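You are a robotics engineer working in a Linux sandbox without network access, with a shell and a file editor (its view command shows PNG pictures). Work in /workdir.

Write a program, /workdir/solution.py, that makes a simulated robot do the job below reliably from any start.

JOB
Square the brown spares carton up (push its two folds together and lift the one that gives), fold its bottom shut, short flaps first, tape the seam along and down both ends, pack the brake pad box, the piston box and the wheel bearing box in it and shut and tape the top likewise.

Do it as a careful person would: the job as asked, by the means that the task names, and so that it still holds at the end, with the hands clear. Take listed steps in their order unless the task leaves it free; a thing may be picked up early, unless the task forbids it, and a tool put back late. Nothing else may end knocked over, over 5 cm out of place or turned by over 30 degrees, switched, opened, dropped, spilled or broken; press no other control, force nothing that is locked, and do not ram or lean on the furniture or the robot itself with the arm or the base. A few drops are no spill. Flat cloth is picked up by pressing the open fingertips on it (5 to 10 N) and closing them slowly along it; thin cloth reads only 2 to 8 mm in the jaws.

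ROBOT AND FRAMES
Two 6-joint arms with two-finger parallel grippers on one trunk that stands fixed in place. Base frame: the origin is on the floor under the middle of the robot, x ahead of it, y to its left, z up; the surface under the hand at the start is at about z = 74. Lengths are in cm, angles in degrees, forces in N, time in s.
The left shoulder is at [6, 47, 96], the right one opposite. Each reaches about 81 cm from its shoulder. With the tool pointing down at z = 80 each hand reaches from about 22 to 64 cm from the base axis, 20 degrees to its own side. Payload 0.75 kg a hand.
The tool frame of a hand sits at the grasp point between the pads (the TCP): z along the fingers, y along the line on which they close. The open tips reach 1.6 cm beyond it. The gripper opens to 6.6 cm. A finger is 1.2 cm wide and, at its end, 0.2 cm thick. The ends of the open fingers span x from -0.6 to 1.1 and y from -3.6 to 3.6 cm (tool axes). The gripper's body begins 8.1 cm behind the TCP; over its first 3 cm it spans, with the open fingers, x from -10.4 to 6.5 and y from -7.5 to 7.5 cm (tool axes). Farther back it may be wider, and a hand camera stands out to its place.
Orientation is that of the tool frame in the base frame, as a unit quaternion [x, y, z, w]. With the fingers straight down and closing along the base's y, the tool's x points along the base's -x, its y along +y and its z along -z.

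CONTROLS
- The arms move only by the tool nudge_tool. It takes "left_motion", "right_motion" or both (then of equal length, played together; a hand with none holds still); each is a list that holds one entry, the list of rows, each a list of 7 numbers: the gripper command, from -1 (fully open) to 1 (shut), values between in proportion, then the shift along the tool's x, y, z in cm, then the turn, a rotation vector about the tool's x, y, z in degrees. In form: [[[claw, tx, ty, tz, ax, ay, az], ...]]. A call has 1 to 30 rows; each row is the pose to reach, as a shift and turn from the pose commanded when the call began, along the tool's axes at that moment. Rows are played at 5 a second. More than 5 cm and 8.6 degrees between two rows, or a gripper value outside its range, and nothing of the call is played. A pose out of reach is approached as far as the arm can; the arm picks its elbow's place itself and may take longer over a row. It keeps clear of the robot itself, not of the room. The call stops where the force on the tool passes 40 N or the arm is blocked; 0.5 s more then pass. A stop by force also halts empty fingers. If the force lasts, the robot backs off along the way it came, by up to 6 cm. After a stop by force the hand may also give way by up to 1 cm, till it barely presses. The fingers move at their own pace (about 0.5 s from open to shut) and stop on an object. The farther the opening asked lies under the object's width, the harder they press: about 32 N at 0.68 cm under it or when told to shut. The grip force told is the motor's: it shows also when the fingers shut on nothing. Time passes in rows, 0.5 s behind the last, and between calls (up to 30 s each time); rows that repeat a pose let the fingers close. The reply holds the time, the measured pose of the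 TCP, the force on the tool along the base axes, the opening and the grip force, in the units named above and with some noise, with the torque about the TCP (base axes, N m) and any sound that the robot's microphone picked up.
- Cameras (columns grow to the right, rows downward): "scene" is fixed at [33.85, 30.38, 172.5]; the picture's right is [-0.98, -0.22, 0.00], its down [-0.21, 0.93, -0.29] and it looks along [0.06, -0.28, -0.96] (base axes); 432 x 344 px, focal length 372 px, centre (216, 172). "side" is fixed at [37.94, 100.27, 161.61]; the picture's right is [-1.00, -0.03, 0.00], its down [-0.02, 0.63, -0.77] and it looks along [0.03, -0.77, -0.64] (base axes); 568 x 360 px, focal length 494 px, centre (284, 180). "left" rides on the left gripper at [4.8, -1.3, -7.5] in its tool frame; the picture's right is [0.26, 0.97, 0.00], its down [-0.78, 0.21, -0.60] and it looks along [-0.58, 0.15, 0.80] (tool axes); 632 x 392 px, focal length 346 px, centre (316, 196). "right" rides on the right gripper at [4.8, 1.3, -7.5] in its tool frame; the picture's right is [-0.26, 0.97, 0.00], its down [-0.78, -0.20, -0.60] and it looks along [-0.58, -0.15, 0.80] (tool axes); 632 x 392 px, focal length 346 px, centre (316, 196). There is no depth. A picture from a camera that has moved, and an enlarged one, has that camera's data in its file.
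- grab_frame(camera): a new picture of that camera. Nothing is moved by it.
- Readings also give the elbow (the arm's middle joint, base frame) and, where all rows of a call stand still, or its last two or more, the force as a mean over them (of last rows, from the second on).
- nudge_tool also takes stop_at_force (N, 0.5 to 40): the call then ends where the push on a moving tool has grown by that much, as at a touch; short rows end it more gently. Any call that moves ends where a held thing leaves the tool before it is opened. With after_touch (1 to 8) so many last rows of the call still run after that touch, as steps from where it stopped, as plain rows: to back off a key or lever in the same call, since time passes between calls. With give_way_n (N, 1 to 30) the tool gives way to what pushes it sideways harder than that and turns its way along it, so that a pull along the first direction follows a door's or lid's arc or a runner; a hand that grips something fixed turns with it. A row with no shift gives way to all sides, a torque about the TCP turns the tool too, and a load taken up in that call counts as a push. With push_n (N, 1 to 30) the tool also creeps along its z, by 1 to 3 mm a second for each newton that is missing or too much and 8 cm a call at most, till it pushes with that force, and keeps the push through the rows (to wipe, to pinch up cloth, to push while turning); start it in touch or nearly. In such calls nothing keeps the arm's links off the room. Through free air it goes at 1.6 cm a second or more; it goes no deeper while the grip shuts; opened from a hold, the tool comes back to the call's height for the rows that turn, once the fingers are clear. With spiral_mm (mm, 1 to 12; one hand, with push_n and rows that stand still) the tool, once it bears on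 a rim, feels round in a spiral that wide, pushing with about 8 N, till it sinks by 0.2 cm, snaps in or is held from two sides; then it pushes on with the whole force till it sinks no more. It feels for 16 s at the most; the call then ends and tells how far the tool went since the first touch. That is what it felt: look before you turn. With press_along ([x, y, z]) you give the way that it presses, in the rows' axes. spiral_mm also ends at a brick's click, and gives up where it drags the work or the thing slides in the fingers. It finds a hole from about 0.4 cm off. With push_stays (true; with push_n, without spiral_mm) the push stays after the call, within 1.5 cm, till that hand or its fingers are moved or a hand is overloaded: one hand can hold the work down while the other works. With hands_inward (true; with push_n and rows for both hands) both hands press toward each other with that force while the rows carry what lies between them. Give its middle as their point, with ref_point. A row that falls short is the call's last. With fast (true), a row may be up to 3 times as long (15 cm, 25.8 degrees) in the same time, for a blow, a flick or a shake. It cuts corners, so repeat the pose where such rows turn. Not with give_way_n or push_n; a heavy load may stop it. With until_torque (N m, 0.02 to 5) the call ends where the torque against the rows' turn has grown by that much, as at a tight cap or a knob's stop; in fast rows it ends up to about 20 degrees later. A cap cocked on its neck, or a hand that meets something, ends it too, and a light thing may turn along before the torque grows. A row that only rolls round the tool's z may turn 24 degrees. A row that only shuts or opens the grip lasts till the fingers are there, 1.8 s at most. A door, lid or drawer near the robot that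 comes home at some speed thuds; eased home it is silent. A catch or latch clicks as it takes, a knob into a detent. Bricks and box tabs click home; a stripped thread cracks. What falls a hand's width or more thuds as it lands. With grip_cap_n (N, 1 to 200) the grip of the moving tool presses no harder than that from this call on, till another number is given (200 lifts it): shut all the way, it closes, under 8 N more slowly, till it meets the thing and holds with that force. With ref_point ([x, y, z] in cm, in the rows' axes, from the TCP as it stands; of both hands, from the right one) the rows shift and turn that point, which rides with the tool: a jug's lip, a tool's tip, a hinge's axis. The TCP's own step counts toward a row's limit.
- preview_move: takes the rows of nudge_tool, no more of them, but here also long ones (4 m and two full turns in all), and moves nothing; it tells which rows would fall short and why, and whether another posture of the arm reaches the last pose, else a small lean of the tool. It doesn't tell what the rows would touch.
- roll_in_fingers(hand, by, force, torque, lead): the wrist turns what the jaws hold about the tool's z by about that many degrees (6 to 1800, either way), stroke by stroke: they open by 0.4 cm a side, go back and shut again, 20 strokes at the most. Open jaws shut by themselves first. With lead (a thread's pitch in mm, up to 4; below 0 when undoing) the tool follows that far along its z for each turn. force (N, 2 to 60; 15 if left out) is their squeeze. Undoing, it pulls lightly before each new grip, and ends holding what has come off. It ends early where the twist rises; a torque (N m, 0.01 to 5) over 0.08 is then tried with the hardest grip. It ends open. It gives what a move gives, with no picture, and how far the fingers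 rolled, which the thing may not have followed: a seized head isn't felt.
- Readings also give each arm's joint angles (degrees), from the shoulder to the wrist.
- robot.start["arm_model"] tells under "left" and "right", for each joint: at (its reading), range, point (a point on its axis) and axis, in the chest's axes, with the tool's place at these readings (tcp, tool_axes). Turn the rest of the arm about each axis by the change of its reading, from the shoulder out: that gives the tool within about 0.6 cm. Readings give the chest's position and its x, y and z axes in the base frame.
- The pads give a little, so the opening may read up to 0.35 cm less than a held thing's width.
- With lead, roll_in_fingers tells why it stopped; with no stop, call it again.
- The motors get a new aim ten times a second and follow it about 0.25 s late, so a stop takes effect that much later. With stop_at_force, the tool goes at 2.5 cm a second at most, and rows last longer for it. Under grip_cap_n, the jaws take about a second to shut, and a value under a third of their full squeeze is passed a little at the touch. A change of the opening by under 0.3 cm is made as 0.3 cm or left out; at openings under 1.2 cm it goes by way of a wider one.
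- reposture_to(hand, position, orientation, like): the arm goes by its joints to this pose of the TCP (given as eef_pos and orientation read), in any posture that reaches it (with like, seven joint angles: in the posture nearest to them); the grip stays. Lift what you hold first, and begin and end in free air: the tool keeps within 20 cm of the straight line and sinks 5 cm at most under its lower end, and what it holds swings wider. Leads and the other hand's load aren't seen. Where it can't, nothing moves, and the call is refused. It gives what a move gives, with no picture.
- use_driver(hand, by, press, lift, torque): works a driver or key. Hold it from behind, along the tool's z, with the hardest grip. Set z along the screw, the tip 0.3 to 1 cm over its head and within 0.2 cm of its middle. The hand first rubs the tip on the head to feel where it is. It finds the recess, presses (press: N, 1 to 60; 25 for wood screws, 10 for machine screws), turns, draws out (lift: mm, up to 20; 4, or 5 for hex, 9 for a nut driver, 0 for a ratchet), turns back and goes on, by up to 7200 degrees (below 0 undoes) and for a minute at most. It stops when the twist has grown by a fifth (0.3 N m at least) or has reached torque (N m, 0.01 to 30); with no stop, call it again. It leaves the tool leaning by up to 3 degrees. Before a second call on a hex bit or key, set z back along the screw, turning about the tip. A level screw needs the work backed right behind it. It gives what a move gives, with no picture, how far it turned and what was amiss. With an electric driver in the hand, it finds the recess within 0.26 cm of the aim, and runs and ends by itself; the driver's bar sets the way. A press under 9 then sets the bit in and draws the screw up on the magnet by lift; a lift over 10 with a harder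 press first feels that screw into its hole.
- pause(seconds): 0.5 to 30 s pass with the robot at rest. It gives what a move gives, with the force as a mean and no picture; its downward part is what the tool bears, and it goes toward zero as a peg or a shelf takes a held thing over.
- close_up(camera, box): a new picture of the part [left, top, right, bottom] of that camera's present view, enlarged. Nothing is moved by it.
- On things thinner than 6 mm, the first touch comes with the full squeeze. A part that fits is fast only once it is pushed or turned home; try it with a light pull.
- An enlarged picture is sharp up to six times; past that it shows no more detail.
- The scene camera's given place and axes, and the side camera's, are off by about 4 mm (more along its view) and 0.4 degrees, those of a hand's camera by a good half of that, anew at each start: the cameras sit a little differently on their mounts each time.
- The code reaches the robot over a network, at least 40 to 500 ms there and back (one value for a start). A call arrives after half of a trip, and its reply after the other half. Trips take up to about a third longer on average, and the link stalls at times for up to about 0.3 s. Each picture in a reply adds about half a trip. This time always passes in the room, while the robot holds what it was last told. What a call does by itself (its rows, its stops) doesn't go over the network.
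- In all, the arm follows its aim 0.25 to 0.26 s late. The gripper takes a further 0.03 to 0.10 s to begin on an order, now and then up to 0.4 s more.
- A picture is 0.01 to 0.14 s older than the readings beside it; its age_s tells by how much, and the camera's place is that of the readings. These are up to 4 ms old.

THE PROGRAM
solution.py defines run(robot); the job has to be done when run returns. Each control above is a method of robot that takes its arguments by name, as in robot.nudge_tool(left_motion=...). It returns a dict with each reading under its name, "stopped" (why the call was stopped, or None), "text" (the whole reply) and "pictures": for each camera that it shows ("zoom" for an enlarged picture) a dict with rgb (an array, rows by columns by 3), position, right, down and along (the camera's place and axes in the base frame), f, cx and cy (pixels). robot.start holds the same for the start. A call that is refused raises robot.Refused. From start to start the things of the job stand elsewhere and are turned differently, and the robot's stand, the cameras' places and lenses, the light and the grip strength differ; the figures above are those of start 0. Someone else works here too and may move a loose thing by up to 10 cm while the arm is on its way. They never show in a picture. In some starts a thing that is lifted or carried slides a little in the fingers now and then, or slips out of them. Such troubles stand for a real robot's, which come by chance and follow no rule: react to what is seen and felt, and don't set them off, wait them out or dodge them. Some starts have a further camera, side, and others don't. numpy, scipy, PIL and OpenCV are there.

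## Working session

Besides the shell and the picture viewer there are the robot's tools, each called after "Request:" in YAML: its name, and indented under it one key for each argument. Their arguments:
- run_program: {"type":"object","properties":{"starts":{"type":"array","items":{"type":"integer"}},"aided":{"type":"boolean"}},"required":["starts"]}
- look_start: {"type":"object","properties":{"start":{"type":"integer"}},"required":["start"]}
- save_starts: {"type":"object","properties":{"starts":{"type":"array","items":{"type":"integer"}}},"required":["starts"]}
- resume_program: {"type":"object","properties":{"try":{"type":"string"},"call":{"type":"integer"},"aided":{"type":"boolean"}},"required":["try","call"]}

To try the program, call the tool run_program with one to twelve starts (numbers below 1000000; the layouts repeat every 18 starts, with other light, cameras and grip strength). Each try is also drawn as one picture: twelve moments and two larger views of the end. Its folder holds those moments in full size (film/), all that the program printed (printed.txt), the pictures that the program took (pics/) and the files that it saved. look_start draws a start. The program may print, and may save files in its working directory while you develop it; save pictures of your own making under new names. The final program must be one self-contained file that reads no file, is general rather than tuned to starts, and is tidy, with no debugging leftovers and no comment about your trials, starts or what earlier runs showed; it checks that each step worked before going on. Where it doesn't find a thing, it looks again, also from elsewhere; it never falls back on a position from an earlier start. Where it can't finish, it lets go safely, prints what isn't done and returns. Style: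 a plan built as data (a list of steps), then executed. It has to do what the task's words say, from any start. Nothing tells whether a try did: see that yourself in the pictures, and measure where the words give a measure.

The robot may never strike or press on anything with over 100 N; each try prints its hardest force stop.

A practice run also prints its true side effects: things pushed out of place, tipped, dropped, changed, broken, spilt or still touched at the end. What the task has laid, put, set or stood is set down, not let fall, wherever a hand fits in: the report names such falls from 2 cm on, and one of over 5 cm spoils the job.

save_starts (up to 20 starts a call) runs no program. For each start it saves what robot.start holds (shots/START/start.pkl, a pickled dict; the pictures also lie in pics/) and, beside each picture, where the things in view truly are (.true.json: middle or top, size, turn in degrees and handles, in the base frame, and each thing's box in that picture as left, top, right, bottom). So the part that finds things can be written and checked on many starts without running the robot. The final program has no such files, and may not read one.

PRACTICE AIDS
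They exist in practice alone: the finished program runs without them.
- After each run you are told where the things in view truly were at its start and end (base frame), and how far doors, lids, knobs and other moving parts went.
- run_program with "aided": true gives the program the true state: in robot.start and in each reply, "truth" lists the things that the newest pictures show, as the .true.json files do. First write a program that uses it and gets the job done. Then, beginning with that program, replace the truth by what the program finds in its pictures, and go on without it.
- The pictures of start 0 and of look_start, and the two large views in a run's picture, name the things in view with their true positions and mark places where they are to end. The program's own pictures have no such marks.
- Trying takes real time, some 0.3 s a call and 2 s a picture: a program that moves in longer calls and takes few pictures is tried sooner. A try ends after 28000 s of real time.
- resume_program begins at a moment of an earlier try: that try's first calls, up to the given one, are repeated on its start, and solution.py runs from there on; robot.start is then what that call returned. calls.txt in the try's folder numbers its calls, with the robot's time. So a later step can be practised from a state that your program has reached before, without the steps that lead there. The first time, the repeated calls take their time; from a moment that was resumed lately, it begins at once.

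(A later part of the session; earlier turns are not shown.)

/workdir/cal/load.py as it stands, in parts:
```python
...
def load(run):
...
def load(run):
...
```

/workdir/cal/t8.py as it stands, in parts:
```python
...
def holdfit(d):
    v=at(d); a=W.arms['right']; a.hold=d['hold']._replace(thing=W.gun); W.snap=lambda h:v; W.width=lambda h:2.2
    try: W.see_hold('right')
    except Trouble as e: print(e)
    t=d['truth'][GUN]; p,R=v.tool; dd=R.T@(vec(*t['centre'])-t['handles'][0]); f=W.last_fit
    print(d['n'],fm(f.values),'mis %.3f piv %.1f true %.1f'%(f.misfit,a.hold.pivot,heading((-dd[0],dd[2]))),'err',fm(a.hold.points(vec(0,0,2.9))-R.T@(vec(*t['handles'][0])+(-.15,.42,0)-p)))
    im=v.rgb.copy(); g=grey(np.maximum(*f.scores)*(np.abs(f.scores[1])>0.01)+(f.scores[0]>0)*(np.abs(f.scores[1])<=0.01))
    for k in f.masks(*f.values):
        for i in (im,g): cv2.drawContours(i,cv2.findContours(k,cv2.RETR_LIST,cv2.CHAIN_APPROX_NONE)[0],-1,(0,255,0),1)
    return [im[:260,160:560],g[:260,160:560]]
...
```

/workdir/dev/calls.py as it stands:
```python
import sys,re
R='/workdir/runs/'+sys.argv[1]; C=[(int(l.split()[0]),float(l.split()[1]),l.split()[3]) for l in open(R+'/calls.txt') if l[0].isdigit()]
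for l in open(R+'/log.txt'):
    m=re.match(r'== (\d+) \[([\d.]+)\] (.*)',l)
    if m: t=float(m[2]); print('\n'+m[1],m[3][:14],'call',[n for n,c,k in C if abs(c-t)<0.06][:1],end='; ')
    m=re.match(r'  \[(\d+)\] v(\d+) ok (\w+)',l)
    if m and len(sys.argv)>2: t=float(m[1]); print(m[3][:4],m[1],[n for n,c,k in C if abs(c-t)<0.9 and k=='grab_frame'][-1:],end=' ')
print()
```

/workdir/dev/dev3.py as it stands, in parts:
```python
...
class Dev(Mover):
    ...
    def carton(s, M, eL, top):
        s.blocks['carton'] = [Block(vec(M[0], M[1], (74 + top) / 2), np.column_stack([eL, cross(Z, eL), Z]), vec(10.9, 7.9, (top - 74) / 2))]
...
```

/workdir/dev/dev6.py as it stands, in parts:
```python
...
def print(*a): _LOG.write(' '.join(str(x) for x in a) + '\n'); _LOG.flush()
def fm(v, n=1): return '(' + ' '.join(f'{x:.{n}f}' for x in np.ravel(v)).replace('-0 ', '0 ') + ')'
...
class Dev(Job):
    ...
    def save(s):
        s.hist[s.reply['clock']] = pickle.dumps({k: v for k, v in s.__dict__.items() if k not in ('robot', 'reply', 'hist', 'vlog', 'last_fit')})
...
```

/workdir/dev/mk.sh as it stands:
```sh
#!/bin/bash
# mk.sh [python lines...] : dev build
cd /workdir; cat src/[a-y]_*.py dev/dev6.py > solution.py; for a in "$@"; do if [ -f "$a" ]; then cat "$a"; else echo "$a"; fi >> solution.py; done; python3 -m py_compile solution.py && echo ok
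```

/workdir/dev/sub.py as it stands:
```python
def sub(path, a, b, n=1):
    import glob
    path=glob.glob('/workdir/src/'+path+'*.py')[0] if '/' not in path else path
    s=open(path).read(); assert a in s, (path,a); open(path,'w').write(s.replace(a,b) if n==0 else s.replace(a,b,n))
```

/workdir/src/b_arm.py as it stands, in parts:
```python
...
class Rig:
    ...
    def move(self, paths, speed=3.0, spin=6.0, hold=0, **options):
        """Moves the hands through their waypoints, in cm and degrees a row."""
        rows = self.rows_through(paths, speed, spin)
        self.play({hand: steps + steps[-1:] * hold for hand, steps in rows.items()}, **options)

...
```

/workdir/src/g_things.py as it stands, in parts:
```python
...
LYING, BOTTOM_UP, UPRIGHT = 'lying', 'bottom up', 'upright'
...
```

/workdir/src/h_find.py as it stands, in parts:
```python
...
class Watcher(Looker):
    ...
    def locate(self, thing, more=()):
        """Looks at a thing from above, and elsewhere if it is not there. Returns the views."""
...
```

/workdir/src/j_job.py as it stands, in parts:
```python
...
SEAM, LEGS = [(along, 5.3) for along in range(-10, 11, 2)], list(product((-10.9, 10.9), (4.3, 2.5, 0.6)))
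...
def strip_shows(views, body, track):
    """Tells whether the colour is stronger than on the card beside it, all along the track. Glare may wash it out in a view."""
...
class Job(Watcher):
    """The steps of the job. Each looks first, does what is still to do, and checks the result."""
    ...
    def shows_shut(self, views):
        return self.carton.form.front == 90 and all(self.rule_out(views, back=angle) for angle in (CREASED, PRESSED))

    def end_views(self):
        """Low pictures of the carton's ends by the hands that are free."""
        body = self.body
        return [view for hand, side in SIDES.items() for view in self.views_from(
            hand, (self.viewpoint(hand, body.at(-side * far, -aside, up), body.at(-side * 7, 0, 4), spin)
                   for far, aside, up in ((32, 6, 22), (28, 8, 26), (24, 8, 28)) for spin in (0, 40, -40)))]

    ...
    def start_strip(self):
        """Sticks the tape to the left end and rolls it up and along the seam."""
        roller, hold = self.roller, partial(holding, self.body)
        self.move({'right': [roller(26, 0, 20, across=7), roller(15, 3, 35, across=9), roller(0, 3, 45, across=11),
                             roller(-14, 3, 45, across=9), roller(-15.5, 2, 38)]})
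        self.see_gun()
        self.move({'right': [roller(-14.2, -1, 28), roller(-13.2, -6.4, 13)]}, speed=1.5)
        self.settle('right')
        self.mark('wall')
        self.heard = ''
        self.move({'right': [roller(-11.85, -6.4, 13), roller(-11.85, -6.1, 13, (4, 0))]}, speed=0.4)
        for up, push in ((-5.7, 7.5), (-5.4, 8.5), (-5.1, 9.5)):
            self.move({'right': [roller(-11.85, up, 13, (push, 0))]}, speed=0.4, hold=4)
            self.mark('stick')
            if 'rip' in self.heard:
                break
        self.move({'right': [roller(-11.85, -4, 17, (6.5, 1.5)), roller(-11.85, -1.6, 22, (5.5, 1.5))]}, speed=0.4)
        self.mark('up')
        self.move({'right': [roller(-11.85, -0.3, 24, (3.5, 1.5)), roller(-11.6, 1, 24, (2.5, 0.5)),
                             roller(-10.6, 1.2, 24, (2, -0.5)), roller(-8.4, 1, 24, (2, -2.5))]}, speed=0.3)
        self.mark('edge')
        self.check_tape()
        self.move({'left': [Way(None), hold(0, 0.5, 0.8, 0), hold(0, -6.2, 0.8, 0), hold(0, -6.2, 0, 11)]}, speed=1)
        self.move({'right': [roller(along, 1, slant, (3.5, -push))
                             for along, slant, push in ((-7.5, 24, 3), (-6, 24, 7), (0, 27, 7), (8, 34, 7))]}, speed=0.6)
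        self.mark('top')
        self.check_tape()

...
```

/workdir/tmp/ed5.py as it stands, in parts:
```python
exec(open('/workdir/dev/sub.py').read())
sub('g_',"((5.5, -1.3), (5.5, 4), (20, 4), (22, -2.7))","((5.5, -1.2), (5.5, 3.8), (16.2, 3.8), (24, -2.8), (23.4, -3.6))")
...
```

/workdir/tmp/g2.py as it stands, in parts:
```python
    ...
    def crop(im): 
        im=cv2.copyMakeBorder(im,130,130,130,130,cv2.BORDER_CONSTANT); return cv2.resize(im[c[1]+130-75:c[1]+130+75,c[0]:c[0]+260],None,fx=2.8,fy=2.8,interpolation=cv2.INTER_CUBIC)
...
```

```bash
cd /workdir && cat > dev/ends.py <<'E'
# end views of the tape checks of unaided runs -> tmp/a.png (one row a run)
import sys,glob,json,os,numpy as np
from PIL import Image,ImageDraw
rows=[]
for R in sys.argv[1:]:
  for R in sorted(glob.glob(f'/workdir/runs/{R}*')):
    P=[(int(os.path.basename(f).split('_')[0]),f,json.load(open(f))) for f in sorted(glob.glob(R+'/pics/*.json')) if f.endswith(('left.json','right.json'))]
    def end(j,s): return j['along'][2]>-0.68 and j['along'][1]*s<-0.65 and 8<(j['position'][1]+16)*s<40
    row=[]
    for a,b in zip(P,P[1:]):
        if a[0]>100 and a[1].endswith('left.json') and b[1].endswith('right.json') and end(a[2],1) and end(b[2],-1):
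            for n,f,j in (a,b):
                im=Image.open(f[:-4]+'png').crop((186,20,446,260)); ImageDraw.Draw(im).text((2,2),f'{R[-3:]} {n}',fill=(0,255,0)); row.append(im)
    rows.append(row)
W=max(map(len,rows)); S=Image.new('RGB',(260*W,240*len(rows)))
for i,r in enumerate(rows):
    for k,im in enumerate(r): S.paste(im,(260*k,240*i))
S.save('/workdir/tmp/a.png'); print(S.size)
E
python3 dev/ends.py 146
```

```text
(3640, 1440)
```

View /workdir/tmp/a.png

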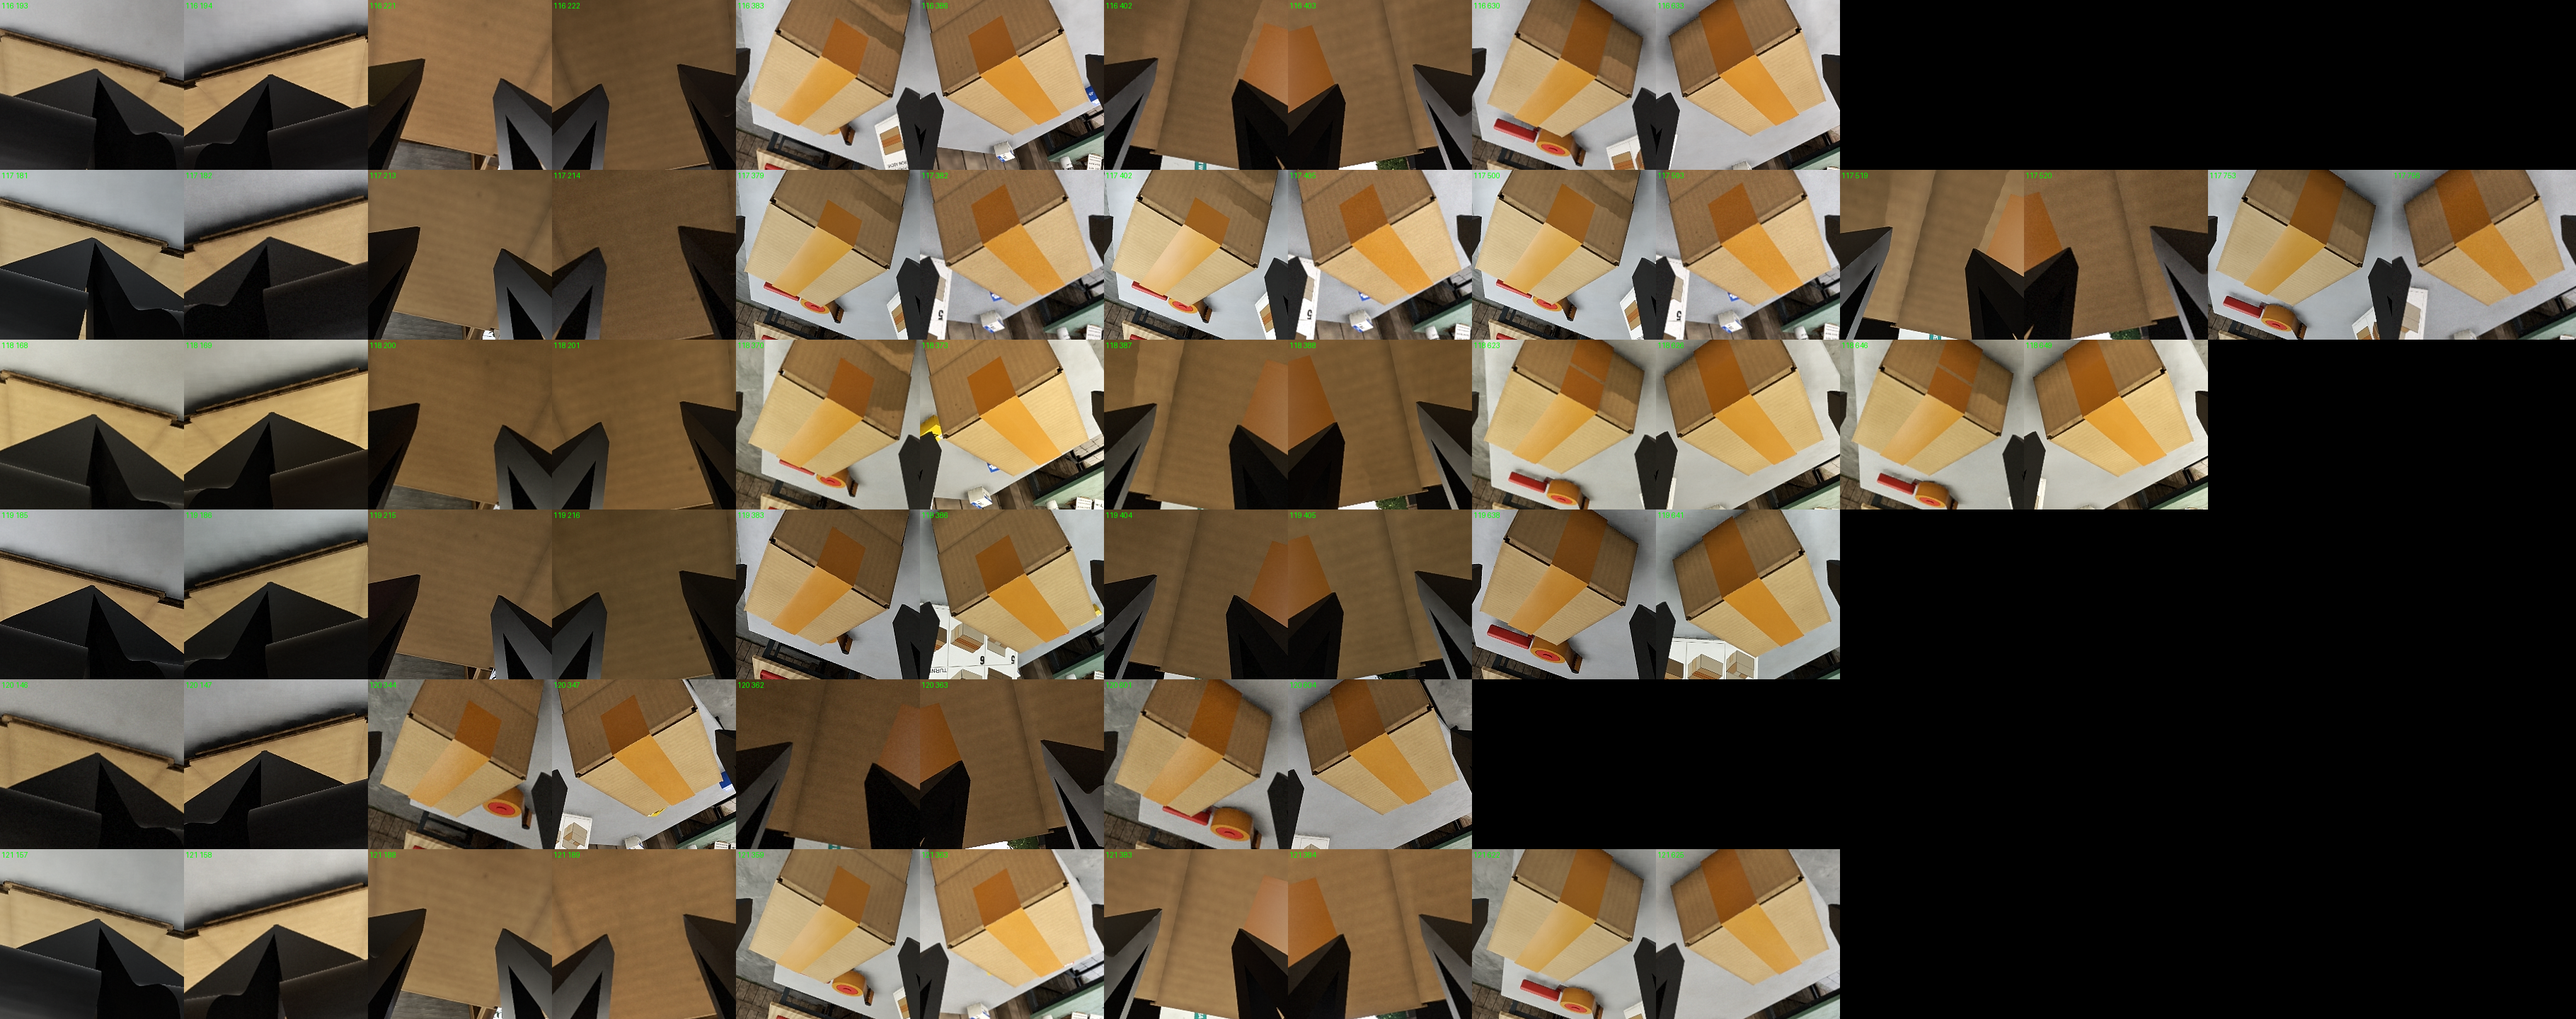

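```bash
cd /workdir && python3 - <<'E'
from PIL import Image
fs=['146_start118/pics/646_left.png','146_start118/pics/370_left.png','146_start117/pics/379_left.png']
import glob
S=Image.new('RGB',(1500,500))
for i,f in enumerate(fs):
    f=glob.glob('/workdir/runs/'+f) or glob.glob('/workdir/runs/'+f.split('/')[0]+'/pics/37*_left.png'); print(f)
    S.paste(Image.open(f[0]).crop((240,0,440,200)).resize((500,500),Image.LANCZOS),(500*i,0))
S.save('/workdir/tmp/a.png')
E
grep -h "stick\|\] wall\|\] up " runs/138_start11*/log.txt | cut -c1-60
```

```text
['/workdir/runs/146_start118/pics/646_left.png']
['/workdir/runs/146_start118/pics/370_left.png']
['/workdir/runs/146_start117/pics/379_left.png']
  [637.6] wall  C(39.1 -16.4 86.6) y-101 W(90) b(90 90 90 90
  [644.0] stick  C(39.0 -16.4 86.6) y-101 W(90) b(90 90 90 9
  [645.7] stick  C(39.0 -16.4 86.6) y-101 W(90) b(90 90 90 9
  [647.4] stick  C(39.0 -16.4 86.6) y-101 W(90) b(90 90 90 9
  [652.3] up  C(39.0 -16.4 86.6) y-101 W(90) b(90 90 90 90) 
  [1283.9] wall  C(38.9 -16.0 79.2) y-100 W(90) b(90 90 90 9
  [1290.3] stick  C(38.9 -16.0 79.2) y-100 W(90) b(90 90 90 
  [1295.4] up  C(38.9 -16.0 79.2) y-100 W(90) b(90 90 90 90)
  [685.0] wall  C(39.0 -16.0 86.6) y-101 W(90) b(90 90 90 90
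  [691.8] stick  C(39.0 -16.0 86.6) y-101 W(90) b(90 90 90 9
  [693.6] stick  C(39.0 -16.0 86.6) y-101 W(90) b(90 90 90 9
  [695.7] stick  C(39.0 -16.0 86.6) y-101 W(90) b(90 90 90 9
  [700.7] up  C(39.0 -16.0 86.6) y-101 W(90) b(90 90 90 90) 
  [1329.1] wall  C(39.0 -15.8 79.2) y-100 W(90) b(90 90 90 9
  [1335.8] stick  C(39.0 -15.8 79.2) y-100 W(90) b(90 90 90 
  [1341.0] up  C(39.0 -15.8 79.2) y-100 W(90) b(90 90 90 90)
  [584.9] wall  C(39.4 -15.6 86.6) y-100 W(90) b(90 90 89 90
  [591.2] stick  C(39.3 -15.6 86.6) y-100 W(90) b(90 90 89 9
  [592.9] stick  C(39.3 -15.6 86.6) y-100 W(90) b(90 90 89 9
  [594.5] stick  C(39.3 -15.6 86.6) y-100 W(90) b(90 90 89 9
  [599.5] up  C(39.3 -15.6 86.6) y-100 W(90) b(90 90 89 90) 
  [1135.9] wall  C(39.3 -15.3 79.2) y-100 W(90) b(90 90 90 9
  [1142.2] stick  C(39.3 -15.3 79.2) y-100 W(90) b(90 90 90 
  [1147.2] up  C(39.3 -15.3 79.2) y-100 W(90) b(90 90 90 90)
```

View /workdir/tmp/a.png

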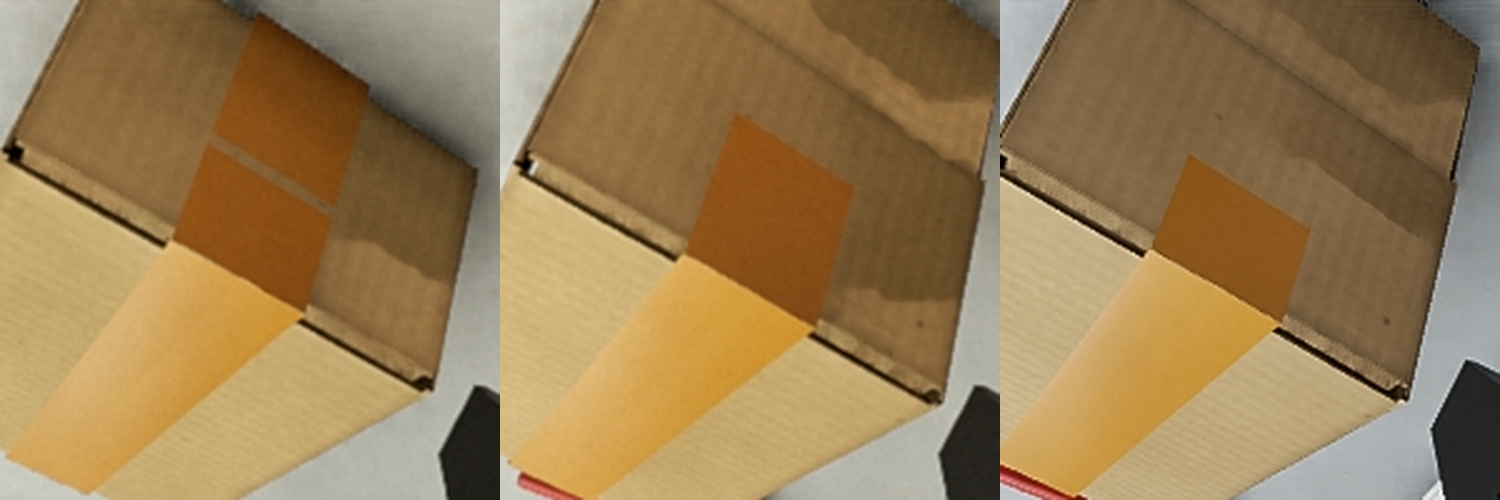

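```bash
cd /workdir
cat > dev/t_legs.py <<'E'
class Dev(Dev):
    def mark(s, tag):
        if tag in ('wall', 'stick', 'up'):
            super().mark(tag); print('   heard', repr(s.heard), 'piv %.1f' % s.arms['right'].hold.pivot, fm(s.arms['right'].hold.pinch))
    def tape_shows(s):
        views = s.locate(s.carton, s.end_views()); o = []
        for along in (-10.9, 10.9):
            o.append(''.join('#' if strip_shows(views, s.body, [(along, 5.25 - d)]) else '.' for d in np.arange(0.5, 8.1, 0.5)))
        r = s.shows_shut(views) and strip_shows(views, s.body, SEAM + LEGS); print('  tape', r, *o); return r
    def convinces(s, thing, form, fits):
        return super().convinces(thing, form, fits) if Job.convinces(s, thing, form, fits) else False
E
bash dev/mk.sh dev/t_legs.py
```

```text
ok
```

Request:
run_program:
  starts: [117,118]
  aided: true

```text
start 117: the program ran to its end; ended at 1619 s after 622 calls; force stops 0; side effects: none; picture: runs/147_start117/film.png
truly, at the start (base frame, cm): brown spares carton middle [40.0, -13.2, 74.2], turned -70.0 degrees; brake pad box middle [30.5, 5.8, 75.5], turned 48.0 degrees; brown spares carton inside top [35.8, -14.8, 81.8], turned -70.0 degrees; piston box middle [57.3, -0.1, 76.6], turned 83.0 degrees; wheel bearing box middle [43.9, 7.1, 75.4], turned -151.0 degrees; brown spares carton back wall middle [45.2, -27.3, 75.1], turned to 178.0 degrees (shut 90.0, open 0.0); brown spares carton back bottom flap middle [36.8, -30.4, 75.1], turned to 0.0 degrees (shut 90.0, open 0.0); brown spares carton right bottom flap middle [38.2, -33.1, 74.4], turned to -0.0 degrees (shut 90.0, open 0.0); brown spares carton right wall middle [46.2, -30.2, 74.4], turned to 2.0 degrees (shut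 90.0, open 0.0); brown spares carton left wall middle [38.9, -10.4, 74.8], turned to 2.0 degrees (shut 90.0, open 0.0); brown spares carton left top flap middle [46.9, -7.5, 74.8], turned to 0.0 degrees (shut 90.0, open 0.0); brown spares carton back top flap middle [53.5, -24.2, 75.1], turned to 0.0 degrees (shut 90.0, open 0.0); brown spares carton left bottom flap middle [30.9, -13.4, 74.8], turned to 0.0 degrees (shut 90.0, open 0.0); brown spares carton right top flap middle [54.2, -27.2, 74.4], turned to -0.0 degrees (shut 90.0, open 0.0); brown spares carton front bottom flap middle [31.6, -16.3, 74.2], turned to 0.0 degrees (shut 90.0, open 0.0); brown spares carton front top flap middle [48.3, -10.2, 74.2], turned to 0.0 degrees (shut 90.0, open 0.0)
truly, at the end (base frame, cm): brown spares carton middle [47.4, -17.1, 79.2], turned -100.0 degrees; brake pad box middle [41.9, -12.4, 76.2], turned 27.0 degrees; brown spares carton inside top [39.9, -15.8, 74.8], turned -100.0 degrees; piston box middle [40.9, -20.9, 77.3], turned -53.0 degrees; wheel bearing box middle [42.0, -12.1, 79.1], turned -154.0 degrees; brown spares carton right top flap middle [38.6, -22.5, 83.9], turned to 90.0 degrees (shut 90.0, open 0.0); brown spares carton back top flap middle [36.0, -15.1, 84.3], turned to 90.2 degrees (shut 90.0, open 0.0); brown spares carton right wall middle [38.0, -26.3, 79.2], turned to 89.7 degrees (shut 90.0, open 0.0); brown spares carton front top flap middle [43.7, -16.4, 84.3], turned to 90.3 degrees (shut 90.0, open 0.0); brown spares carton back wall middle [32.3, -14.5, 79.2], turned to 90.3 degrees (shut 90.0, open 0.0); brown spares carton left top flap middle [41.1, -9.0, 83.9], turned to 90.0 degrees (shut 90.0, open 0.0); brown spares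 carton back bottom flap middle [36.0, -15.1, 74.2], turned to 90.0 degrees (shut 90.0, open 0.0); brown spares carton front bottom flap middle [43.7, -16.4, 74.2], turned to 90.0 degrees (shut 90.0, open 0.0); brown spares carton left wall middle [41.7, -5.3, 79.2], turned to 89.7 degrees (shut 90.0, open 0.0); brown spares carton left bottom flap middle [41.1, -9.0, 74.5], turned to 89.7 degrees (shut 90.0, open 0.0); red tape gun middle [43.4, -63.6, 76.9], turned -1.0 degrees
truly, parts that move: brown spares carton back wall turns from 90 (shut) to 0 (open) degrees: 178 at the start, 45 to 178 on the way, 90.3 at the end; brown spares carton back bottom flap turns from 90 (shut) to 0 (open) degrees: 0 at the start, 0 to 90.4 on the way, 90 at the end; brown spares carton right bottom flap turns from 90 (shut) to 0 (open) degrees: -0 at the start, -0 to 115.2 on the way, 89.7 at the end; brown spares carton right wall turns from 90 (shut) to 0 (open) degrees: 2 at the start, 2 to 135 on the way, 89.7 at the end; brown spares carton left wall turns from 90 (shut) to 0 (open) degrees: 2 at the start, 2 to 135 on the way, 89.7 at the end; brown spares carton left top flap turns from 90 (shut) to 0 (open) degrees: 0 at the start, 0 to 113.5 on the way, 90 at the end; brown spares carton back top flap turns from 90 (shut) to 0 (open) degrees: 0 at the start, -1.6 to 90.3 on the way, 90.2 at the end; brown spares carton left bottom flap turns from 90 (shut) to 0 (open) degrees: 0 at the start, 0 to 114.4 on the way, 89.7 at the end
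reached step 13 of 13

start 118: the program ran to its end; ended at 1822 s after 684 calls; force stops 0; side effects: none; picture: runs/147_start118/film.png
truly, at the start (base frame, cm): brake pad box middle [46.7, 5.0, 75.5], turned 10.0 degrees; brown spares carton inside top [35.3, -26.2, 81.8], turned -86.0 degrees; piston box middle [33.7, -2.1, 76.6], turned -34.0 degrees; wheel bearing box middle [60.3, -7.5, 75.4], turned -89.0 degrees; brown spares carton back bottom flap middle [32.0, -41.5, 75.1], turned to 0.0 degrees (shut 90.0, open 0.0); brown spares carton back wall middle [40.9, -40.8, 75.1], turned to 178.0 degrees (shut 90.0, open 0.0); brown spares carton front bottom flap middle [30.9, -26.6, 74.2], turned to 0.0 degrees (shut 90.0, open 0.0); brown spares carton left bottom flap middle [31.0, -23.5, 74.8], turned to 0.0 degrees (shut 90.0, open 0.0); brown spares carton left wall middle [39.5, -22.9, 74.8], turned to 2.0 degrees (shut 90.0, open 0.0); brown spares carton back top flap middle [49.7, -40.2, 75.1], turned to 0.0 degrees (shut 90.0, open 0.0); brown spares carton front top flap middle [48.6, -25.2, 74.2], turned to 0.0 degrees (shut 90.0, open 0.0); brown spares carton left top flap middle [48.0, -22.2, 74.8], turned to 0.0 degrees (shut 90.0, open 0.0); red tape gun middle [49.4, -63.5, 76.9], turned 0.0 degrees
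truly, at the end (base frame, cm): brown spares carton middle [46.7, -17.0, 79.2], turned -101.0 degrees; brake pad box middle [41.0, -12.0, 76.2], turned 26.0 degrees; brown spares carton inside top [39.2, -15.6, 74.8], turned -101.0 degrees; piston box middle [40.1, -21.1, 77.3], turned -54.0 degrees; wheel bearing box middle [41.6, -12.0, 79.1], turned -155.0 degrees; brown spares carton right top flap middle [37.9, -22.4, 83.9], turned to 90.0 degrees (shut 90.0, open 0.0); brown spares carton back top flap middle [35.4, -15.0, 84.3], turned to 90.2 degrees (shut 90.0, open 0.0); brown spares carton right wall middle [37.2, -26.1, 79.2], turned to 89.6 degrees (shut 90.0, open 0.0); brown spares carton front top flap middle [43.0, -16.3, 84.3], turned to 90.3 degrees (shut 90.0, open 0.0); brown spares carton back wall middle [31.6, -14.2, 79.2], turned to 90.4 degrees (shut 90.0, open 0.0); brown spares carton left top flap middle [40.5, -8.9, 83.9], turned to 90.0 degrees (shut 90.0, open 0.0); brown spares carton back bottom flap middle [35.4, -15.0, 74.2], turned to 90.0 degrees (shut 90.0, open 0.0); brown spares carton front bottom flap middle [43.0, -16.3, 74.2], turned to 90.0 degrees (shut 90.0, open 0.0); brown spares carton left wall middle [41.2, -5.1, 79.2], turned to 89.6 degrees (shut 90.0, open 0.0); brown spares carton left bottom flap middle [40.5, -8.9, 74.5], turned to 89.7 degrees (shut 90.0, open 0.0)
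truly, parts that move: brown spares carton back bottom flap turns from 90 (shut) to 0 (open) degrees: 0 at the start, 0 to 90.4 on the way, 90 at the end; brown spares carton back wall turns from 90 (shut) to 0 (open) degrees: 178 at the start, 45 to 178 on the way, 90.4 at the end; brown spares carton front bottom flap turns from 90 (shut) to 0 (open) degrees: 0 at the start, 0 to 90.3 on the way, 90 at the end; brown spares carton left bottom flap turns from 90 (shut) to 0 (open) degrees: 0 at the start, 0 to 108.7 on the way, 89.7 at the end; brown spares carton left wall turns from 90 (shut) to 0 (open) degrees: 2 at the start, 2 to 135 on the way, 89.6 at the end; brown spares carton back top flap turns from 90 (shut) to 0 (open) degrees: 0 at the start, -0.6 to 90.3 on the way, 90.2 at the end; brown spares carton front top flap turns from 90 (shut) to 0 (open) degrees: 0 at the start, -3.2 to 90.3 on the way, 90.3 at the end; brown spares carton left top flap turns from 90 (shut) to 0 (open) degrees: 0 at the start, 0 to 108.9 on the way, 90 at the end
reached step 13 of 13
```

```bash
cd /workdir && for r in runs/147_*; do echo $r; grep "stick\|\] wall\|\] up \|   heard\|  tape \|Trouble\|hold tape" $r/log.txt | sed -e 's/W(.*|l/|l/' -e 's/|l e([^)]*) F([^)]*)//' | awk '/^   heard/{printf "%s", $0; next}{printf "\n%s", $0}' | cut -c1-190; done
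```

```text
runs/147_start117

Trouble at "square the carton up": the fingers have not closed on the brake pad box
  [800] v71 hold tape g (0.1 -0.1 4.9 -0.2 0.0) mis 0.010 w 2.17 err(0.3 -0.1 -0.1) piv 99.9 true 103.8
  [803] v72 hold tape g (0.3 -0.2 -1.5 0.5 0.0) mis 0.032 w 2.17 err(-0.1 -0.2 -0.3) piv 106.5 true 107.8
  [813] v73 hold tape g (0.3 0.1 0.7 1.1 0.2) mis 0.031 w 2.17 err(0.1 0.1 -0.4) piv 107.1 true 108.0
  [819.0] wall roller(-13.3 0.6 -6.8) slant 13 C(40.0 -15.9 86.6) y-100  |r e(0.1 -0.1 -0.0) F(6 10 1)   heard '' piv 107.1 (1.6 0.0 0.7)
  [826.2] stick roller(-11.9 -0.2 -6.6) slant 13 C(40.0 -15.9 86.6) y-100  |r e(-0.1 0.2 -0.3) F(-4 0 -10)   heard '' piv 107.1 (1.6 0.0 0.7)
  [828.4] stick roller(-11.9 -0.2 -6.5) slant 13 C(40.0 -15.9 86.6) y-100  |r e(-0.2 0.0 -0.5) F(-3 1 -10)   heard '' piv 107.1 (1.6 0.0 0.7)
  [830.6] stick roller(-11.9 -0.1 -6.2) slant 13 C(40.0 -15.9 86.6) y-100  |r e(-0.2 -0.3 -0.5) F(-4 1 -10)   heard '' piv 107.1 (1.6 0.0 0.7)
  [836.0] up roller(-12.1 0.3 -2.0) slant 23 C(39.9 -15.9 86.6) y-100  |r e(0.3 -0.4 0.1) F(7 13 0)   heard 'rip, rip, rip' piv 107.1 (1.6 0.0 0.7)
  [899] v74 hold tape g (-0.6 -0.3 10.5 0.4 0.0) mis 0.015 w 2.17 err(-0.2 -0.1 -0.1) piv 117.6 true 118.8
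  tape True ###########..... ###########.....
  [1472] v120 hold tape g (-0.0 -0.1 7.7 -0.6 0.1) mis 0.037 w 2.17 err(0.3 -0.1 -0.2) piv 102.7 true 105.8
  [1475] v121 hold tape g (0.2 -0.3 -2.3 0.1 0.0) mis 0.030 w 2.17 err(-0.1 -0.1 -0.3) piv 105.7 true 106.4
  [1485] v122 hold tape g (0.3 0.1 0.8 1.2 0.1) mis 0.017 w 2.17 err(0.1 0.2 -0.4) piv 106.5 true 106.8
  [1491.9] wall roller(-13.2 0.5 -6.7) slant 13 C(39.8 -15.8 79.2) y-100  |r e(-0.0 -0.1 -0.1) F(4 5 -5)   heard 'ripsnap' piv 106.5 (1.5 0.0 0.7)
  [1499.0] stick roller(-12.1 -0.1 -6.6) slant 14 C(39.8 -15.8 79.2) y-100  |r e(-0.3 0.1 -0.5) F(-3 3 -7)   heard 'rip' piv 106.5 (1.5 0.0 0.7)
  [1504.6] up roller(-12.2 0.4 -2.0) slant 23 C(39.8 -15.8 79.2) y-100  |r e(0.1 -0.3 -0.1) F(6 12 -3)   heard 'ripsnap, rip, rip' piv 106.5 (1.5 0.0 0.7)
  [1562] v123 hold tape g (-0.5 -0.4 10.0 0.5 0.0) mis 0.020 w 2.17 err(-0.3 -0.1 -0.2) piv 116.5 true 117.6
  tape True #######.######## ################
runs/147_start118

  [722] v61 hold tape g (-0.6 -0.2 -8.6 -1.8 -0.1) mis 0.097 w 2.17 err(-0.6 0.2 0.7) piv 86.4 true 83.8
  [726] v62 hold tape g (0.5 0.5 -3.1 -0.2 0.0) mis 0.006 w 2.17 err(0.1 0.2 0.4) piv 101.3 true 104.9
  [729] v63 hold tape g (0.5 -0.4 11.9 0.2 -0.0) mis 0.005 w 2.17 err(-0.4 0.2 0.4) piv 119.9 true 120.2
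  [740] v64 hold tape g (-0.2 0.2 2.2 2.0 0.1) mis 0.014 w 2.17 err(-0.4 0.0 0.1) piv 122.1 true 121.5
  [748.6] wall roller(-12.5 0.2 -6.8) slant 12 C(39.8 -16.2 86.6) y-102  |r e(-0.0 -0.2 -0.3) F(4 7 -3)   heard '' piv 122.1 (1.1 0.0 1.0)
  [757.1] stick roller(-12.0 -0.0 -6.7) slant 13 C(39.7 -16.2 86.6) y-102  |r e(-0.1 0.5 -0.5) F(-1 2 -8)   heard '' piv 122.1 (1.1 0.0 1.0)
  [759.8] stick roller(-12.0 0.2 -6.3) slant 13 C(39.7 -16.2 86.6) y-102  |r e(-0.1 0.6 -0.4) F(-2 3 -8)   heard '' piv 122.1 (1.1 0.0 1.0)
  [762.5] stick roller(-12.0 -0.1 -6.1) slant 13 C(39.7 -16.2 86.6) y-102  |r e(-0.1 0.6 -0.5) F(-1 3 -8)   heard '' piv 122.1 (1.1 0.0 1.0)
  [768.3] up roller(-12.0 0.2 -1.9) slant 23 C(39.7 -16.3 86.6) y-102  |r e(0.2 -0.2 0.0) F(5 12 -2)   heard 'rip, rip, rip' piv 122.1 (1.1 0.0 1.0)
  [833] v65 hold tape g (-0.7 0.0 2.2 2.5 0.0) mis 0.014 w 2.19 err(-0.3 0.2 0.4) piv 124.3 true 125.2
  tape True ############.... ############....
  [1447] v114 hold tape g (-0.4 -0.2 -6.8 -1.5 -0.1) mis 0.100 w 2.17 err(-0.6 0.2 0.4) piv 88.2 true 84.5
  [1451] v115 hold tape g (0.1 0.4 -6.0 -0.3 0.0) mis 0.006 w 2.17 err(0.1 0.2 0.3) piv 100.2 true 103.0
  [1454] v116 hold tape g (0.5 -0.4 13.6 0.2 0.0) mis 0.002 w 2.17 err(-0.4 0.2 0.3) piv 121.6 true 122.4
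Trouble at "tape its top": stopped in row 19 (right hand): the held thing left the tool; the commanded pose is now the measured one
Trouble at "tape its top": stopped in row 19 (right hand): the held thing left the tool; the commanded pose is now the measured one
  [1578] v126 hold tape g (-0.1 0.5 9.2 -1.3 -0.1) mis 0.037 w 2.17 err(-0.1 0.2 0.2) piv 94.2 true 95.1
  [1656] v133 hold tape g (-0.4 0.1 -11.9 -1.0 -0.0) mis 0.117 w 2.17 err(-0.5 0.2 0.4) piv 83.1 true 82.4
  [1660] v134 hold tape g (0.3 0.4 -2.8 -0.5 -0.0) mis 0.009 w 2.19 err(0.1 0.2 0.4) piv 98.3 true 100.6
  [1663] v135 hold tape g (0.4 -0.3 2.2 -0.0 0.0) mis 0.021 w 2.17 err(-0.2 0.2 0.3) piv 110.2 true 110.8
  [1675] v136 hold tape g (-0.0 0.0 0.1 0.4 0.0) mis 0.036 w 2.17 err(-0.2 0.0 0.3) piv 110.3 true 111.0
  [1683.5] wall roller(-13.4 -0.4 -6.3) slant 14 C(39.2 -15.6 79.2) y-101  |r e(-0.0 -0.0 -0.2) F(5 8 -3)   heard 'ripsnapthud' piv 110.3 (1.3 0.0 1.1)
  [1691.2] stick roller(-11.8 -0.5 -5.8) slant 13 C(39.2 -15.6 79.2) y-101  |r e(-0.2 0.6 -0.2) F(-1 4 -7)   heard 'rip' piv 110.3 (1.3 0.0 1.1)
  [1697.2] up roller(-12.0 -0.4 -1.4) slant 23 C(39.2 -15.6 79.2) y-101  |r e(-0.0 0.1 0.1) F(5 11 -3)   heard 'ripsnap, rip, rip, rip' piv 110.3 (1.3 0.0 1.1)
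  [1760] v137 hold tape g (-0.5 -0.1 9.5 0.7 0.0) mis 0.022 w 2.17 err(-0.5 0.2 -0.2) piv 119.8 true 118.6
  tape True ################ ################
```

```bash
cd /workdir
python3 - <<'E'
exec(open('/workdir/dev/sub.py').read())
sub('j_','''        """Sticks the tape to the left end and rolls it up and along the seam."""
        roller, hold = self.roller, partial(holding, self.body)
''','''        """Sticks the tape to the left end, above any strip from below, and rolls it up and along the seam."""
        roller, hold = self.roller, partial(holding, self.body)
        depth = 5.4 if self.carton.form.stance == BOTTOM_UP else 4.8
''')
sub('j_','roller(-13.2, -6.4, 13)]','roller(-13.2, -depth, 13)]')
sub('j_','''[roller(-11.85, -6.4, 13), roller(-11.85, -6.1, 13, (4, 0))]}, speed=0.4)
        for up, push in ((-5.7, 7.5), (-5.4, 8.5), (-5.1, 9.5)):
            self.move({'right': [roller(-11.85, up, 13, (push, 0))]}, speed=0.4, hold=4)
''','''[roller(-11.85, -depth, 13), roller(-11.85, 0.2 - depth, 13, (4, 0))]}, speed=0.4)
        for rise, push in ((0.4, 7.5), (0.8, 8.5), (1.2, 9.5)):
            self.move({'right': [roller(-11.85, rise - depth, 13, (push, 0))]}, speed=0.4, hold=4)
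''')
sub('j_','roller(-11.85, -4, 17, (6.5, 1.5))','roller(-11.85, -3.3, 17, (6.5, 1.5))')
E
sed -i 's/np.arange(0.5, 8.1, 0.5)/np.arange(3, 7.1, 0.2)/' dev/t_legs.py
cat > dev/tl.sh <<'E'
for r in /workdir/runs/$1*; do echo; echo -n ${r##*/}; grep "stick\|\] wall\|\] up \|   heard\|  tape \|Trouble\|CRASH" $r/log.txt | sed -e 's/ C(.*|r/ |r/' -e 's/ piv.*//' | awk '/^   heard/{printf "%s", $0; next}{printf "\n%s", $0}' | cut -c1-150; done
E
for r in 147_start117 147_start118; do python3 dev/calls.py $r x | grep "^5\|^11"; done; bash dev/mk.sh dev/t_legs.py "FROM='147_start117'"
```

```text
5 tape its botto call [266]; tape 694 [271] cart 743 [289] cart 784 [307] tape 917 [362] cart 947 [375] 
11 tape its top call [524]; cart 1419 [544] cart 1457 [561] tape 1580 [607] cart 1609 [620] 
5 tape its botto call [222]; cart 663 [243] cart 706 [258] tape 852 [313] cart 886 [326] 
11 tape its top call [488]; cart 1388 [509] cart 1430 [526] cart 1486 [549] tape 1491 [552] tape 1514 [561] cart 1546 [576] tape 1551 [579] tape 1595 [599] cart 1637 [617] tape 1780 [669] cart 1811 [682] 
ok
```

Request:
resume_program:
  try: "147_start117"
  call: 289
  aided: true

```text
start 117: the program ran to its end; ended at 2430 s after 671 calls; force stops 0; side effects: none; picture: runs/148_start117/film.png
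truly, at the start (base frame, cm): brown spares carton middle [40.0, -13.2, 74.2], turned -70.0 degrees; brake pad box middle [30.5, 5.8, 75.5], turned 48.0 degrees; brown spares carton inside top [35.8, -14.8, 81.8], turned -70.0 degrees; piston box middle [57.3, -0.1, 76.6], turned 83.0 degrees; wheel bearing box middle [43.9, 7.1, 75.4], turned -151.0 degrees; brown spares carton back wall middle [45.2, -27.3, 75.1], turned to 178.0 degrees (shut 90.0, open 0.0); brown spares carton back bottom flap middle [36.8, -30.4, 75.1], turned to 0.0 degrees (shut 90.0, open 0.0); brown spares carton right bottom flap middle [38.2, -33.1, 74.4], turned to -0.0 degrees (shut 90.0, open 0.0); brown spares carton right wall middle [46.2, -30.2, 74.4], turned to 2.0 degrees (shut 90.0, open 0.0); brown spares carton left wall middle [38.9, -10.4, 74.8], turned to 2.0 degrees (shut 90.0, open 0.0); brown spares carton left top flap middle [46.9, -7.5, 74.8], turned to 0.0 degrees (shut 90.0, open 0.0); brown spares carton back top flap middle [53.5, -24.2, 75.1], turned to 0.0 degrees (shut 90.0, open 0.0); brown spares carton left bottom flap middle [30.9, -13.4, 74.8], turned to 0.0 degrees (shut 90.0, open 0.0); brown spares carton right top flap middle [54.2, -27.2, 74.4], turned to -0.0 degrees (shut 90.0, open 0.0); brown spares carton front bottom flap middle [31.6, -16.3, 74.2], turned to 0.0 degrees (shut 90.0, open 0.0); brown spares carton front top flap middle [48.3, -10.2, 74.2], turned to 0.0 degrees (shut 90.0, open 0.0)
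truly, at the end (base frame, cm): brown spares carton middle [47.3, -16.9, 79.2], turned -100.0 degrees; brake pad box middle [41.5, -11.7, 76.2], turned 28.0 degrees; brown spares carton inside top [39.7, -15.5, 74.8], turned -100.0 degrees; piston box middle [40.8, -20.6, 77.3], turned -53.0 degrees; wheel bearing box middle [41.8, -12.1, 79.1], turned -152.0 degrees; brown spares carton right top flap middle [38.5, -22.3, 83.9], turned to 90.0 degrees (shut 90.0, open 0.0); brown spares carton back top flap middle [35.9, -14.8, 84.3], turned to 90.2 degrees (shut 90.0, open 0.0); brown spares carton right wall middle [37.8, -26.0, 79.2], turned to 89.9 degrees (shut 90.0, open 0.0); brown spares carton front top flap middle [43.5, -16.2, 84.3], turned to 90.3 degrees (shut 90.0, open 0.0); brown spares carton back wall middle [32.1, -14.2, 79.2], turned to 90.1 degrees (shut 90.0, open 0.0); brown spares carton left top flap middle [40.9, -8.8, 83.9], turned to 90.0 degrees (shut 90.0, open 0.0); brown spares carton back bottom flap middle [35.9, -14.8, 74.2], turned to 90.0 degrees (shut 90.0, open 0.0); brown spares carton front bottom flap middle [43.5, -16.2, 74.2], turned to 90.0 degrees (shut 90.0, open 0.0); brown spares carton left wall middle [41.6, -5.0, 79.2], turned to 89.9 degrees (shut 90.0, open 0.0); brown spares carton left bottom flap middle [40.9, -8.8, 74.5], turned to 89.7 degrees (shut 90.0, open 0.0); red tape gun middle [42.7, -63.3, 76.9], turned -1.0 degrees
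truly, parts that move: brown spares carton back wall turns from 90 (shut) to 0 (open) degrees: 178 at the start, 45 to 178 on the way, 90.1 at the end; brown spares carton back bottom flap turns from 90 (shut) to 0 (open) degrees: 0 at the start, 0 to 90.4 on the way, 90 at the end; brown spares carton right bottom flap turns from 90 (shut) to 0 (open) degrees: -0 at the start, -0 to 115.2 on the way, 89.7 at the end; brown spares carton right wall turns from 90 (shut) to 0 (open) degrees: 2 at the start, 2 to 135 on the way, 89.9 at the end; brown spares carton left wall turns from 90 (shut) to 0 (open) degrees: 2 at the start, 2 to 135 on the way, 89.9 at the end; brown spares carton left top flap turns from 90 (shut) to 0 (open) degrees: 0 at the start, 0 to 114.2 on the way, 90 at the end; brown spares carton back top flap turns from 90 (shut) to 0 (open) degrees: 0 at the start, -1.6 to 90.3 on the way, 90.2 at the end; brown spares carton left bottom flap turns from 90 (shut) to 0 (open) degrees: 0 at the start, 0 to 114.4 on the way, 89.7 at the end
reached step 13 of 13
```

```bash
cd /workdir && bash dev/tl.sh 148
```

```text
148_start117
  [820.1] wall roller(-13.3 -0.0 -5.8) slant 12 |r e(-0.0 0.2 -0.0) F(-5 -8 -8)   heard ''
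  [827.4] stick roller(-11.9 -0.1 -5.9) slant 13 |r e(-0.2 0.2 -0.3) F(-1 4 -6)   heard ''
Trouble at "tape its bottom": the right arm cannot reach [43. -4. 87.]
  [978.0] wall roller(-13.1 0.8 -5.9) slant 12 |r e(0.1 -0.1 0.1) F(8 11 1)   heard 'rip, snaprip'
Trouble at "tape its bottom": the right arm cannot reach [43. -3. 87.]
  [1193.5] wall roller(-13.2 0.5 -5.8) slant 12 |r e(0.1 -0.0 0.0) F(7 9 0)   heard ''
  [1200.5] stick roller(-11.9 0.2 -5.8) slant 13 |r e(0.2 0.1 -0.2) F(-2 2 -8)   heard ''
Trouble at "tape its bottom": the right arm cannot reach [43. -5. 87.]
  [1413.9] wall roller(-13.3 0.4 -5.8) slant 12 |r e(0.1 -0.1 -0.0) F(-6 -8 -9)   heard 'rip, snap'
  [1420.8] stick roller(-11.9 -0.1 -5.8) slant 13 |r e(0.0 0.1 -0.3) F(-4 0 -9)   heard ''
Trouble at "tape its bottom": the right arm cannot reach [43. -4. 87.]
  [1636.0] wall roller(-13.3 0.6 -5.6) slant 13 |r e(0.3 -0.1 0.3) F(8 11 1)   heard ''
  [1643.0] stick roller(-11.9 0.5 -5.6) slant 13 |r e(0.1 0.1 0.1) F(-3 2 -8)   heard ''
  [1645.3] stick roller(-12.0 0.2 -5.3) slant 14 |r e(0.1 -0.1 -0.1) F(-4 0 -10)   heard 'rip'
  [1650.7] up roller(-12.0 1.0 -1.7) slant 23 |r e(0.6 -0.5 0.5) F(6 12 0)   heard 'riprip, rip'
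  tape True ##############....... ##############.......
  [2300.9] wall roller(-13.6 0.6 -4.8) slant 14 |r e(0.1 0.1 0.1) F(-4 -7 -6)   heard 'ripsnap'
  [2307.8] stick roller(-12.1 0.4 -4.7) slant 14 |r e(0.3 0.1 -0.1) F(-2 2 -7)   heard 'rip'
  [2313.0] up roller(-12.2 0.5 -1.5) slant 23 |r e(0.4 -0.2 0.2) F(5 11 -3)   heard 'riprip, rip'
  tape True ##################### #####################
```

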